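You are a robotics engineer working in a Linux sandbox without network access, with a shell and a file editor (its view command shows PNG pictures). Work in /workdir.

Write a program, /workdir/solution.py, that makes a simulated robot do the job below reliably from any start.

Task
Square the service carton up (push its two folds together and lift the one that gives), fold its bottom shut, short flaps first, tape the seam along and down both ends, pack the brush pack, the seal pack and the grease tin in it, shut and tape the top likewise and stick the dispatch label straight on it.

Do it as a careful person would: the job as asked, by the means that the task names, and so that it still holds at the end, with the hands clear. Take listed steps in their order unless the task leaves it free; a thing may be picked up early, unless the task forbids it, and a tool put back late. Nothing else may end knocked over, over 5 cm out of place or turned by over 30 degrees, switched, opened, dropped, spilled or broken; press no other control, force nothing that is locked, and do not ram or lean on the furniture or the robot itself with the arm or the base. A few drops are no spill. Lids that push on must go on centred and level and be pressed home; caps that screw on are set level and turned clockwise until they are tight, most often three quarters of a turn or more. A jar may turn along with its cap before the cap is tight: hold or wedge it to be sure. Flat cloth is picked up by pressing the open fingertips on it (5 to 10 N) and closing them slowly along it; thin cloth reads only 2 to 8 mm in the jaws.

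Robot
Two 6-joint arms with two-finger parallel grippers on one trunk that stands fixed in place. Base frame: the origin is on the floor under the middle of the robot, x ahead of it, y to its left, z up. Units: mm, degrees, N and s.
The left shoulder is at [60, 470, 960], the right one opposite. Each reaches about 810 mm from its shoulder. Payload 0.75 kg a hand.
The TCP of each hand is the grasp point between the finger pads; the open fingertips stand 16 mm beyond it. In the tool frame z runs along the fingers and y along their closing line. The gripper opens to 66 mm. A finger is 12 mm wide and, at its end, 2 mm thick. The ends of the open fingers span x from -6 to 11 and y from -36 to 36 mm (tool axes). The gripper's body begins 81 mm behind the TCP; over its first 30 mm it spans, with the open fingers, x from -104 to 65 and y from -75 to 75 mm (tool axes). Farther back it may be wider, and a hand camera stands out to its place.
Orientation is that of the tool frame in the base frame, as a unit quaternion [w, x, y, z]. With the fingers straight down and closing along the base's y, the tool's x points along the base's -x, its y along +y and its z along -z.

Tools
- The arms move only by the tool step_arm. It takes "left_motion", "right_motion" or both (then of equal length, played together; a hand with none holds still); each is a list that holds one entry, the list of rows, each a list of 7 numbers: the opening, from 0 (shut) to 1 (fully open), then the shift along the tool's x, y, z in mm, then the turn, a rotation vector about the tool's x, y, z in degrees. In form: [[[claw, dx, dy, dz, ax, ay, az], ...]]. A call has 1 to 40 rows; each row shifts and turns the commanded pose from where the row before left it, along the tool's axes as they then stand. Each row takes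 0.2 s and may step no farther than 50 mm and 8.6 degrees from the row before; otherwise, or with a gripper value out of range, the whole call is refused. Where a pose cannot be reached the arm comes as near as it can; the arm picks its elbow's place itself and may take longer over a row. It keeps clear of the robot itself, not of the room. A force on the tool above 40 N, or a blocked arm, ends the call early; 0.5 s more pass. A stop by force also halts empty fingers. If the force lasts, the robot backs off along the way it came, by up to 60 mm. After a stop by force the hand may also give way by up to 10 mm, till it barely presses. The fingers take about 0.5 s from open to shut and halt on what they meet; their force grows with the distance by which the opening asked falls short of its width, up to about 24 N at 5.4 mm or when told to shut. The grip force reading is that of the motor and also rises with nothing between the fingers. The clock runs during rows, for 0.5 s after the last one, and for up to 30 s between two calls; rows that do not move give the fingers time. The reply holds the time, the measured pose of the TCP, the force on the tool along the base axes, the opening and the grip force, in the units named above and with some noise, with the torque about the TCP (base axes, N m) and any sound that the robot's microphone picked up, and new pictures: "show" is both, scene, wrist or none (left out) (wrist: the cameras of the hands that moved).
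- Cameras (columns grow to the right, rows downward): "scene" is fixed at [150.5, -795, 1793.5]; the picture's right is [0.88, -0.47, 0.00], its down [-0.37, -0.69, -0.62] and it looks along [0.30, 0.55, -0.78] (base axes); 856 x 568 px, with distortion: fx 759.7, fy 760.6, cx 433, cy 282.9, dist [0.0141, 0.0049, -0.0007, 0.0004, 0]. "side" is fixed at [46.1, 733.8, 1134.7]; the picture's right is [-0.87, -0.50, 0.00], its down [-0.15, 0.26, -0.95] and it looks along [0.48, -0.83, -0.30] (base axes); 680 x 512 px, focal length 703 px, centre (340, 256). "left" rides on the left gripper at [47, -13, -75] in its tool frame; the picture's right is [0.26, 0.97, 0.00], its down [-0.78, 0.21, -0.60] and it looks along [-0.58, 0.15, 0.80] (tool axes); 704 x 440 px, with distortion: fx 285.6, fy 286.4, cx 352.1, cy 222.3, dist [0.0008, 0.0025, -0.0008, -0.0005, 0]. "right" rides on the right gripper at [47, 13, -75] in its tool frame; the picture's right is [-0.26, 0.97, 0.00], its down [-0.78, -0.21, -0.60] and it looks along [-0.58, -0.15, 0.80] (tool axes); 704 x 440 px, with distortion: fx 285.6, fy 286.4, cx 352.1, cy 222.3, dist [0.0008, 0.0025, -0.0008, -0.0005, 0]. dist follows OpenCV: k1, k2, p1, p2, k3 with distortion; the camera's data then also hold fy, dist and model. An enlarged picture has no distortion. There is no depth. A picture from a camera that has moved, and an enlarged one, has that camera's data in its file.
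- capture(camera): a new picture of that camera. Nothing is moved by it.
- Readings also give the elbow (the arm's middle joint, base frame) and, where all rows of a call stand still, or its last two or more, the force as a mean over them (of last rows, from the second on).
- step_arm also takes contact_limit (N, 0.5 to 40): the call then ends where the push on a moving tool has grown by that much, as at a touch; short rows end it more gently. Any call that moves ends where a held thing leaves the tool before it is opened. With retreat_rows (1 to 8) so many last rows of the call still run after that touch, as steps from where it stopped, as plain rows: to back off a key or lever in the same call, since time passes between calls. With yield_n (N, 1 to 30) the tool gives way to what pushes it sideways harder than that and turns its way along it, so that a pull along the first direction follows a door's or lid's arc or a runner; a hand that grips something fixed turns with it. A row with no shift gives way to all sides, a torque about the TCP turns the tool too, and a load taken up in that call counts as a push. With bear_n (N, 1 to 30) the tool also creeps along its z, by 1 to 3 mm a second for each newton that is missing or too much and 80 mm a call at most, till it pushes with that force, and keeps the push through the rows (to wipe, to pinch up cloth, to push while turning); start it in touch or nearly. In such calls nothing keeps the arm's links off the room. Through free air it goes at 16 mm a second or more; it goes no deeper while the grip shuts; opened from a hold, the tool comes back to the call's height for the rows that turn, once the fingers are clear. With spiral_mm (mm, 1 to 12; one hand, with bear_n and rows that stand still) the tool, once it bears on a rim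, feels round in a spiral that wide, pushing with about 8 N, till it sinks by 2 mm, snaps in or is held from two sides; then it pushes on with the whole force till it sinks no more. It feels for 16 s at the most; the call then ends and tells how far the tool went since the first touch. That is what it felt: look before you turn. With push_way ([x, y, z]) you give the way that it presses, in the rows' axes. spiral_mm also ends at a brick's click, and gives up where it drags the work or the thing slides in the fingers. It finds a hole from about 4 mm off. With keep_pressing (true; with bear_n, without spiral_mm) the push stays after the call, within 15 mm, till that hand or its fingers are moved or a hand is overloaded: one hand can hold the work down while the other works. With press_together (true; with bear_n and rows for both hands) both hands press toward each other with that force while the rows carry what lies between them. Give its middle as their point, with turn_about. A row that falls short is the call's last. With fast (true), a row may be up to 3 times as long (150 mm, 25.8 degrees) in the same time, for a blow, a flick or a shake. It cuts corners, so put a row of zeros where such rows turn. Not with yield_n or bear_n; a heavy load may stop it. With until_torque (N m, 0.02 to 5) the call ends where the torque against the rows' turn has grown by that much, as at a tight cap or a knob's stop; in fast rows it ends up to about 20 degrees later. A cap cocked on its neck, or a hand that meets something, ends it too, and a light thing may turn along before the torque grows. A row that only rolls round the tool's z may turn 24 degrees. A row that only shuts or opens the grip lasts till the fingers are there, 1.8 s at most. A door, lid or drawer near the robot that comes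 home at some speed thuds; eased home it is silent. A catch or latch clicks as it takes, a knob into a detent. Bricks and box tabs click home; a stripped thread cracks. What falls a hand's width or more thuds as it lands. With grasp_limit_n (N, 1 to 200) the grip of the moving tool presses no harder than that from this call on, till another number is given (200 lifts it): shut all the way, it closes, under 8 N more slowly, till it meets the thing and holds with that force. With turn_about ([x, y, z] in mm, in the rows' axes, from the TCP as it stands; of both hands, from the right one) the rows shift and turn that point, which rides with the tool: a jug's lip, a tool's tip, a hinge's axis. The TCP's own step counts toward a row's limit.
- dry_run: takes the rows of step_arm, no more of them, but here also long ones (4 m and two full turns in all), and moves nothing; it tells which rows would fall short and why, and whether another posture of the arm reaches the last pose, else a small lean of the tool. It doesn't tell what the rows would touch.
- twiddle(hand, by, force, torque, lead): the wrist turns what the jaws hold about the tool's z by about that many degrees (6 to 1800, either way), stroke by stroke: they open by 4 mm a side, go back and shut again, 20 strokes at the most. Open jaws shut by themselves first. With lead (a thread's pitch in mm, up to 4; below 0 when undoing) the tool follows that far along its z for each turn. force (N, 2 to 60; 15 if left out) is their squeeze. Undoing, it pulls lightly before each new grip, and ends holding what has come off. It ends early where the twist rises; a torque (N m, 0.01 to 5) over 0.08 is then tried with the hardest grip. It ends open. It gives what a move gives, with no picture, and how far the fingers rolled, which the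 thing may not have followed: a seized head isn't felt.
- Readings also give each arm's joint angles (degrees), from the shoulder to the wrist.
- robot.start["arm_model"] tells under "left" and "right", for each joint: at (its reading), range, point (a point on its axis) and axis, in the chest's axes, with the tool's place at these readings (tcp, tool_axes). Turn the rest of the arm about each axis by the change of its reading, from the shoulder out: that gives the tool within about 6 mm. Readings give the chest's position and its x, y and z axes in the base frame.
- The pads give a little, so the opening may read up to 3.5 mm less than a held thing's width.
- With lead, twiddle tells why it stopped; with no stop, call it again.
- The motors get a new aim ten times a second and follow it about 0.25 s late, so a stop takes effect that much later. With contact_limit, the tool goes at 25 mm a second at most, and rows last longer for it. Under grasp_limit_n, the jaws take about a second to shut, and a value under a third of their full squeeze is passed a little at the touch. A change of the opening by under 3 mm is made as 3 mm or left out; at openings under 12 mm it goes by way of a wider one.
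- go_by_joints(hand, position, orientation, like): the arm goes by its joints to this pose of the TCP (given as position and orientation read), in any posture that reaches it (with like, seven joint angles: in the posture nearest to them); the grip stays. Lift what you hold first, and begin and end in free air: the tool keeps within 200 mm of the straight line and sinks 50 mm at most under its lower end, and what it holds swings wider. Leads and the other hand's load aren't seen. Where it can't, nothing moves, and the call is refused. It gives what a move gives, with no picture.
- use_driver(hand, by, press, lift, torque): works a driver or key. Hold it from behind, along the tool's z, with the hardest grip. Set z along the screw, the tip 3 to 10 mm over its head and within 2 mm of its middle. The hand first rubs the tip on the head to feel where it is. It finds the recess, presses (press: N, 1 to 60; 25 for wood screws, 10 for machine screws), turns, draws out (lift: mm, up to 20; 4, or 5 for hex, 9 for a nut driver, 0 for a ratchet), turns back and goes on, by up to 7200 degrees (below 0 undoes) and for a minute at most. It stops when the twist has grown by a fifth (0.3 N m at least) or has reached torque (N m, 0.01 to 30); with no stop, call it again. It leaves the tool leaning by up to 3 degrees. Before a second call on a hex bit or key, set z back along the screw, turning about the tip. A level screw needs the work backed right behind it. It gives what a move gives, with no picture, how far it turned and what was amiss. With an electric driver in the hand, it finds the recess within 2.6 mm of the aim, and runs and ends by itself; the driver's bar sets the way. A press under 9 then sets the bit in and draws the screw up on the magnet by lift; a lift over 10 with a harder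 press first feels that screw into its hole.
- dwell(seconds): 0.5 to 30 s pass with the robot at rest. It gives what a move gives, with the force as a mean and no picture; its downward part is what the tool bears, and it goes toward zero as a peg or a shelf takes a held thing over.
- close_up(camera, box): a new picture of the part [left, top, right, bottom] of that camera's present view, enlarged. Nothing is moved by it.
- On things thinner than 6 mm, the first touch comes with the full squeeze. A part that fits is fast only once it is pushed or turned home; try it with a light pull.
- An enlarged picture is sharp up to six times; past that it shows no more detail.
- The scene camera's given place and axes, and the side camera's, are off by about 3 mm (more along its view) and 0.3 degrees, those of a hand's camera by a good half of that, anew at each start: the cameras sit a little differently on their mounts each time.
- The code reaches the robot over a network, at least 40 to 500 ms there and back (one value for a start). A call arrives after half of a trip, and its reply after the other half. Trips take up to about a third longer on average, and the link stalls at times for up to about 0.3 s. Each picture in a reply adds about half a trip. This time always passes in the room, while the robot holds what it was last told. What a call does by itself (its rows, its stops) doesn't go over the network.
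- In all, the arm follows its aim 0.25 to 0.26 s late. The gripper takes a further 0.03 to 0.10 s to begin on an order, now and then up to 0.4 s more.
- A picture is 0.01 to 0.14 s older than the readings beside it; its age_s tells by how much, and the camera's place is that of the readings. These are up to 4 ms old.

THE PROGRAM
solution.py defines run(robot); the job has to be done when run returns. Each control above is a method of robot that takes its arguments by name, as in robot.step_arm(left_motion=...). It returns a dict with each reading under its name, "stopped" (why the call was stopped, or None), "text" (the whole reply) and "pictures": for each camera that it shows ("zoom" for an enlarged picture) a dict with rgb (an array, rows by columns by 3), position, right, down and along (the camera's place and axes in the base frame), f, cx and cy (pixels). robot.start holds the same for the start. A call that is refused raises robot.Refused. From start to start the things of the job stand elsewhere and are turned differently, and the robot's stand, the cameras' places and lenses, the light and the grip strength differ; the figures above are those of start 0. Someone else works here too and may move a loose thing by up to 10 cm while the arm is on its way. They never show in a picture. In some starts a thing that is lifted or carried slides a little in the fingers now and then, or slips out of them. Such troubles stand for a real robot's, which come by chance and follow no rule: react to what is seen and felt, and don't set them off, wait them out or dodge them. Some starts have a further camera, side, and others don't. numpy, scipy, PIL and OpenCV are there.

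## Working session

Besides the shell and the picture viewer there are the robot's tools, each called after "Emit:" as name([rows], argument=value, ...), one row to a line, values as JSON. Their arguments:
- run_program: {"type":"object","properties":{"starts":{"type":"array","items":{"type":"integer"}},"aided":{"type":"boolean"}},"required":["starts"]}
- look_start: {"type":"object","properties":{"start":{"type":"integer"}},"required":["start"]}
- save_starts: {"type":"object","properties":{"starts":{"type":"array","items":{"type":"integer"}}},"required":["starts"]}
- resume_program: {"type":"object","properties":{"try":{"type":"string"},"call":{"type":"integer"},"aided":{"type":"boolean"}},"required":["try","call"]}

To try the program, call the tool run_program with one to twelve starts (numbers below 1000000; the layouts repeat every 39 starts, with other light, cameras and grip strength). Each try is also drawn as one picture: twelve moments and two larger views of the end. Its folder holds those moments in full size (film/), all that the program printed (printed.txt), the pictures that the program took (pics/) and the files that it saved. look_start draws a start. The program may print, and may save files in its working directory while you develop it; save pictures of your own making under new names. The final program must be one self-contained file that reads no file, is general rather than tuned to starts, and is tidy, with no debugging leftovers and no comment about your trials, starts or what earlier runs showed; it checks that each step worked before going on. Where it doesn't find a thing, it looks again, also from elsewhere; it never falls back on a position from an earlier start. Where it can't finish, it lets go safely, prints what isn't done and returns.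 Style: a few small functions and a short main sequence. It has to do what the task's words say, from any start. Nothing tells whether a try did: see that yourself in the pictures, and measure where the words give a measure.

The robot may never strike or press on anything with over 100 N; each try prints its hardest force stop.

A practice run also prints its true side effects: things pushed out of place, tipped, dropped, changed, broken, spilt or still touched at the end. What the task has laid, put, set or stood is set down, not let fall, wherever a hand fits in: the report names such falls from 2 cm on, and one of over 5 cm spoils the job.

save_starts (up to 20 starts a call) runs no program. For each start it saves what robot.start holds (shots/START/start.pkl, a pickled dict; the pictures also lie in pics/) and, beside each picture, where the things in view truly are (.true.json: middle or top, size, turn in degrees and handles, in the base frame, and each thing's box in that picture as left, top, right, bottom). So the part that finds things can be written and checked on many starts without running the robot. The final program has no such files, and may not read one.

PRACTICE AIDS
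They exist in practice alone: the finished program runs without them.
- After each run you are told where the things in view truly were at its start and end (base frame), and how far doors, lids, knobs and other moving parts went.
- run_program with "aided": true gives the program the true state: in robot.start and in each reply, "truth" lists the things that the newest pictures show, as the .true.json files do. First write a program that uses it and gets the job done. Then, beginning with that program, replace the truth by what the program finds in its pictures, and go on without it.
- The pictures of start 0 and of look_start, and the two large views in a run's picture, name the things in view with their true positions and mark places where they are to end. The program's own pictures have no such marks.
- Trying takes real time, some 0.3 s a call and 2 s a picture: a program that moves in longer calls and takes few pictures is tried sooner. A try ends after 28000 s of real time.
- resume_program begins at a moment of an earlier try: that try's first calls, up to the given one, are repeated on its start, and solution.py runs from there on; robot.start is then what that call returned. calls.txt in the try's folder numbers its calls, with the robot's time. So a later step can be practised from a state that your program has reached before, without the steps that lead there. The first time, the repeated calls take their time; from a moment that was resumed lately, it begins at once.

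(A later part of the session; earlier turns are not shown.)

Emit:
run_program(starts=[0], aided=true)

```text
start 0: the program ran to its end; ended at 2 s after 8 calls; force stops 0; side effects: none; picture: runs/003_start0/film.png
truly, at the start (base frame, mm): service carton middle [490.0, -75.0, 742.0], turned -90.0 degrees; brush pack middle [547.0, 288.0, 755.0], turned 131.0 degrees; service carton inside top [445.0, -75.0, 818.0], turned -90.0 degrees; seal pack middle [437.0, 189.0, 753.0], turned -103.0 degrees; grease tin middle [390.0, 94.0, 757.0], turned -34.0 degrees; dispatch label middle [540.0, 150.0, 815.0], turned -90.0 degrees; label feeder middle [566.0, 150.0, 777.0], turned -90.0 degrees; service carton left bottom flap middle [405.0, -40.0, 748.0], turned to 0.0 degrees (shut 90.0, open 0.0); service carton front bottom flap middle [401.0, -75.0, 742.0], turned to 0.0 degrees (shut 90.0, open 0.0); service carton left wall middle [490.0, -40.0, 748.0], turned to 2.0 degrees (shut 90.0, open 0.0); service carton back bottom flap middle [401.0, -225.0, 751.0], turned to 0.0 degrees (shut 90.0, open 0.0); service carton right bottom flap middle [405.0, -260.0, 744.0], turned to -0.0 degrees (shut 90.0, open 0.0); service carton left top flap middle [575.0, -40.0, 748.0], turned to 0.0 degrees (shut 90.0, open 0.0); service carton back wall middle [490.0, -225.0, 751.0], turned to 178.0 degrees (shut 90.0, open 0.0); service carton front top flap middle [579.0, -75.0, 742.0], turned to 0.0 degrees (shut 90.0, open 0.0); service carton right wall middle [490.0, -260.0, 744.0], turned to 2.0 degrees (shut 90.0, open 0.0)
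truly, at the end (base frame, mm): service carton middle [490.0, -75.0, 742.0], turned -90.0 degrees; brush pack middle [547.0, 288.0, 755.0], turned 131.0 degrees; service carton inside top [445.0, -75.0, 818.0], turned -90.0 degrees; seal pack middle [437.0, 189.0, 753.0], turned -103.0 degrees; grease tin middle [390.0, 94.0, 757.0], turned -34.0 degrees; dispatch label middle [540.0, 150.0, 815.0], turned -90.0 degrees; label feeder middle [566.0, 150.0, 777.0], turned -90.0 degrees; service carton left bottom flap middle [405.0, -40.0, 748.0], turned to 0.0 degrees (shut 90.0, open 0.0); service carton front bottom flap middle [401.0, -75.0, 742.0], turned to 0.0 degrees (shut 90.0, open 0.0); service carton left wall middle [490.0, -40.0, 748.0], turned to 2.0 degrees (shut 90.0, open 0.0); service carton back bottom flap middle [401.0, -225.0, 751.0], turned to 0.0 degrees (shut 90.0, open 0.0); service carton right bottom flap middle [405.0, -260.0, 744.0], turned to -0.0 degrees (shut 90.0, open 0.0); service carton left top flap middle [575.0, -40.0, 748.0], turned to 0.0 degrees (shut 90.0, open 0.0); service carton back wall middle [490.0, -225.0, 751.0], turned to 178.0 degrees (shut 90.0, open 0.0); service carton front top flap middle [579.0, -75.0, 742.0], turned to 0.0 degrees (shut 90.0, open 0.0); service carton right wall middle [490.0, -260.0, 744.0], turned to 2.0 degrees (shut 90.0, open 0.0)
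truly, parts that move: service carton left bottom flap turns from 90 (shut) to 0 (open) degrees: 0 at the start, 0 to 0 on the way, 0 at the end; service carton front bottom flap turns from 90 (shut) to 0 (open) degrees: 0 at the start, 0 to 0 on the way, 0 at the end; service carton left wall turns from 90 (shut) to 0 (open) degrees: 2 at the start, 2 to 2 on the way, 2 at the end; service carton back bottom flap turns from 90 (shut) to 0 (open) degrees: 0 at the start, 0 to 0 on the way, 0 at the end; service carton right bottom flap turns from 90 (shut) to 0 (open) degrees: -0 at the start, -0 to -0 on the way, -0 at the end; service carton left top flap turns from 90 (shut) to 0 (open) degrees: 0 at the start, 0 to 0 on the way, 0 at the end; service carton back wall turns from 90 (shut) to 0 (open) degrees: 178 at the start, 178 to 178 on the way, 178 at the end; service carton front top flap turns from 90 (shut) to 0 (open) degrees: 0 at the start, 0 to 0 on the way, 0 at the end
, -0.6881, -0.6249]), 'along': array([ 0.2952,  0.5507, -0.7807]), 'f': 2703.3, 'cx': -271.3, 'cy': 329.8, 'age_s': 0.039}
3.39 times; it has an f, cx and cy of its own dict_keys(['stopped', 'text', '3.39 times; it has an f, cx and cy of its own', 'truth', 'pictures'])
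(569, 856, 3) {'position': array([ 150.5, -795. , 1793.5]), 'right': array([ 0.8814, -0.4725,  0.    ]), 'down': array([-0.3689, -0.6881, -0.6249]), 'along': array([ 0.2952,  0.5507, -0.7807]), 'f': 2576.9, 'cx': 11.7, 'cy': -396.3, 'age_s': 0.031}
5.18 times; it has an f, cx and cy of its own dict_keys(['stopped', 'text', '5.18 times; it has an f, cx and cy of its own', 'truth', 'pictures'])
(569, 856, 3) {'position': array([ 150.5, -795. , 1793.5]), 'right': array([ 0.8814, -0.4725,  0.    ]), 'down': array([-0.3689, -0.6881, -0.6249]), 'along': array([ 0.2952,  0.5507, -0.7807]), 'f': 3934.5, 'cx': 780.0, 'cy': 790.2, 'age_s': 0.033}
2.44 times; it has an f, cx and cy of its own dict_keys(['stopped', 'text', '2.44 times; it has an f, cx and cy of its own', 'truth', 'pictures'])
(512, 680, 3) {'position': array([  46.1,  733.8, 1134.7]), 'right': array([-0.8657, -0.5006,  0.    ]), 'down': array([-0.1505,  0.2603, -0.9537]), 'along': array([ 0.4774, -0.8256, -0.3007]), 'f': 1714.8, 'cx': 717.9, 'cy': 380.3, 'age_s': 0.048}
4.86 times; it has an f, cx and cy of its own dict_keys(['stopped', 'text', '4.86 times; it has an f, cx and cy of its own', 'truth', 'pictures'])
(512, 680, 3) {'position': array([  46.1,  733.8, 1134.7]), 'right': array([-0.8657, -0.5006,  0.    ]), 'down': array([-0.1505,  0.2603, -0.9537]), 'along': array([ 0.4774, -0.8256, -0.3007]), 'f': 3416.3, 'cx': -145.7, 'cy': 358.0, 'age_s': 0.04}
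4.25 times; it has an f, cx and cy of its own dict_keys(['stopped', 'text', '4.25 times; it has an f, cx and cy of its own', 'truth', 'pictures'])
(512, 680, 3) {'position': array([  46.1,  733.8, 1134.7]), 'right': array([-0.8657, -0.5006,  0.    ]), 'down': array([-0.1505,  0.2603, -0.9537]), 'along': array([ 0.4774, -0.8256, -0.3007]), 'f': 2989.3, 'cx': 850.0, 'cy': -101.0, 'age_s': 0.046}
2.62 times; it has an f, cx and cy of its own dict_keys(['stopped', 'text', '2.62 times; it has an f, cx and cy of its own', 'truth', 'pictures'])
(512, 680, 3) {'position': array([  46.1,  733.8, 1134.7]), 'right': array([-0.8657, -0.5006,  0.    ]), 'down': array([-0.1505,  0.2603, -0.9537]), 'along': array([ 0.4774, -0.8256, -0.3007]), 'f': 1839.5, 'cx': 209.2, 'cy': 114.8, 'age_s': 0.028}
```

```bash
cd /workdir; ls -R runs/003_start0 | head -60; head -c 1500 runs/003_start0/printed.txt; cat runs/003_start0/calls.txt; cd runs/003_start0; python3 -c "
import cv2,numpy as np
a=[cv2.imread(n+'.png') for n in ['leaf1','leaf2','gun','feed']]
a=[cv2.resize(x,(856,569)) for x in a]
cv2.imwrite('/tmp/m.png',np.vstack([np.hstack(a[:2]),np.hstack(a[2:])]))
a=[cv2.imread(n+'.png') for n in ['leaf3','gun2','feed2','edge']]
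cv2.imwrite('/tmp/m2.png',np.vstack([np.hstack(a[:2]),np.hstack(a[2:])]))
"
```

```text
runs/003_start0:
calls.txt
edge.png
feed.png
feed2.png
film
film.png
gun.png
gun2.png
leaf1.png
leaf2.png
leaf3.png
pics
printed.txt
solution.py

runs/003_start0/film:
00_0s.png
01_0s.png
02_0s.png
03_0s.png
04_0s.png
05_0s.png
06_2s.png
07_2s.png
08_2s.png
09_2s.png
10_2s.png
11_2s.png

runs/003_start0/pics:
000_left.json
000_left.png
000_right.json
000_right.png
000_scene.json
000_scene.png
000_side.json
000_side.png
001_zoom.json
001_zoom.png
002_zoom.json
002_zoom.png
003_zoom.json
003_zoom.png
004_zoom.json
004_zoom.png
005_zoom.json
005_zoom.png
006_zoom.json
006_zoom.png
007_zoom.json
007_zoom.png
008_zoom.json
008_zoom.png
dict_keys(['stopped', 'text', 'time_s', 'left_position', 'left_orientation', 'left_wrist_force', 'left_moment', 'left_width', 'left_grasp_force', 'left_joint angles', 'left_elbow', 'right_position', 'right_orientation', 'right_wrist_force', 'right_moment', 'right_width', 'right_grasp_force', 'right_joint angles', 'right_elbow', 'chest position', 'chest axes', 'truth', 'pictures', 'arm_model'])
['Refused', 'start']
{'name': 'service carton', 'centre': [490.0, -75.0, 742.0], 'size': [220.0, 101.0, 4.0], 'yaw': -90.0, 'tilt': 0, 'foot_top_z': [740.0, 743.0]}
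{'name': 'brush pack', 'centre': [547.0, 288.0, 755.0], 'size': [80.0, 45.0, 30.0], 'yaw': 131.0, 'tilt': 0, 'foot_top_z': [740.0, 770.0]}
{'name': 'service carton inside', 'top': [445.0, -75.0, 818.0], 'size': [208.0, 138.0], 'yaw': -90.0}
{'name': 'seal pack', 'centre': [437.0, 189.0, 753.0], 'size': [70.0, 52.0, 26.0], 'yaw': -103.0, 'tilt': 0, 'foot_top_z': [740.0, 766.0]}
{'name': 'grease tin', 'centre': [390.0, 94.0, 757.0], 'size': [50.0, 50.0, 34.0], 'yaw': -34.0, 'tilt': 0, 'foot_top_z': [740.0, 774.0]}
{'name': 'dispatch label', 'centre': [540.0, 150.0, 815.0], 'size': [76.0, 114.0, 0.0], 'yaw': -90.0, 'tilt': 0, 'foot_top_z': [814.0, 816.0]}
{'name': 'label feeder', 'centre': [566.0, 150.0, 777.0], 'size': [120.0, 118.0, 75.0], 'yaw': -90.0, 'tilt': 0, 'foot_top_z': [740.0, 815.0]}
{'name': 'service carton left bottom flap', 'centre': [405.0, -40.0, 748.0], 'handles': [[375.0, -64.0, 749.0]], 'moves': 'turns', 'ax1 0.1 s close_up
2 0.4 s close_up
3 0.7 s close_up
4 0.9 s close_up
5 1.2 s close_up
6 1.4 s close_up
7 1.7 s close_up
8 1.9 s close_up
```

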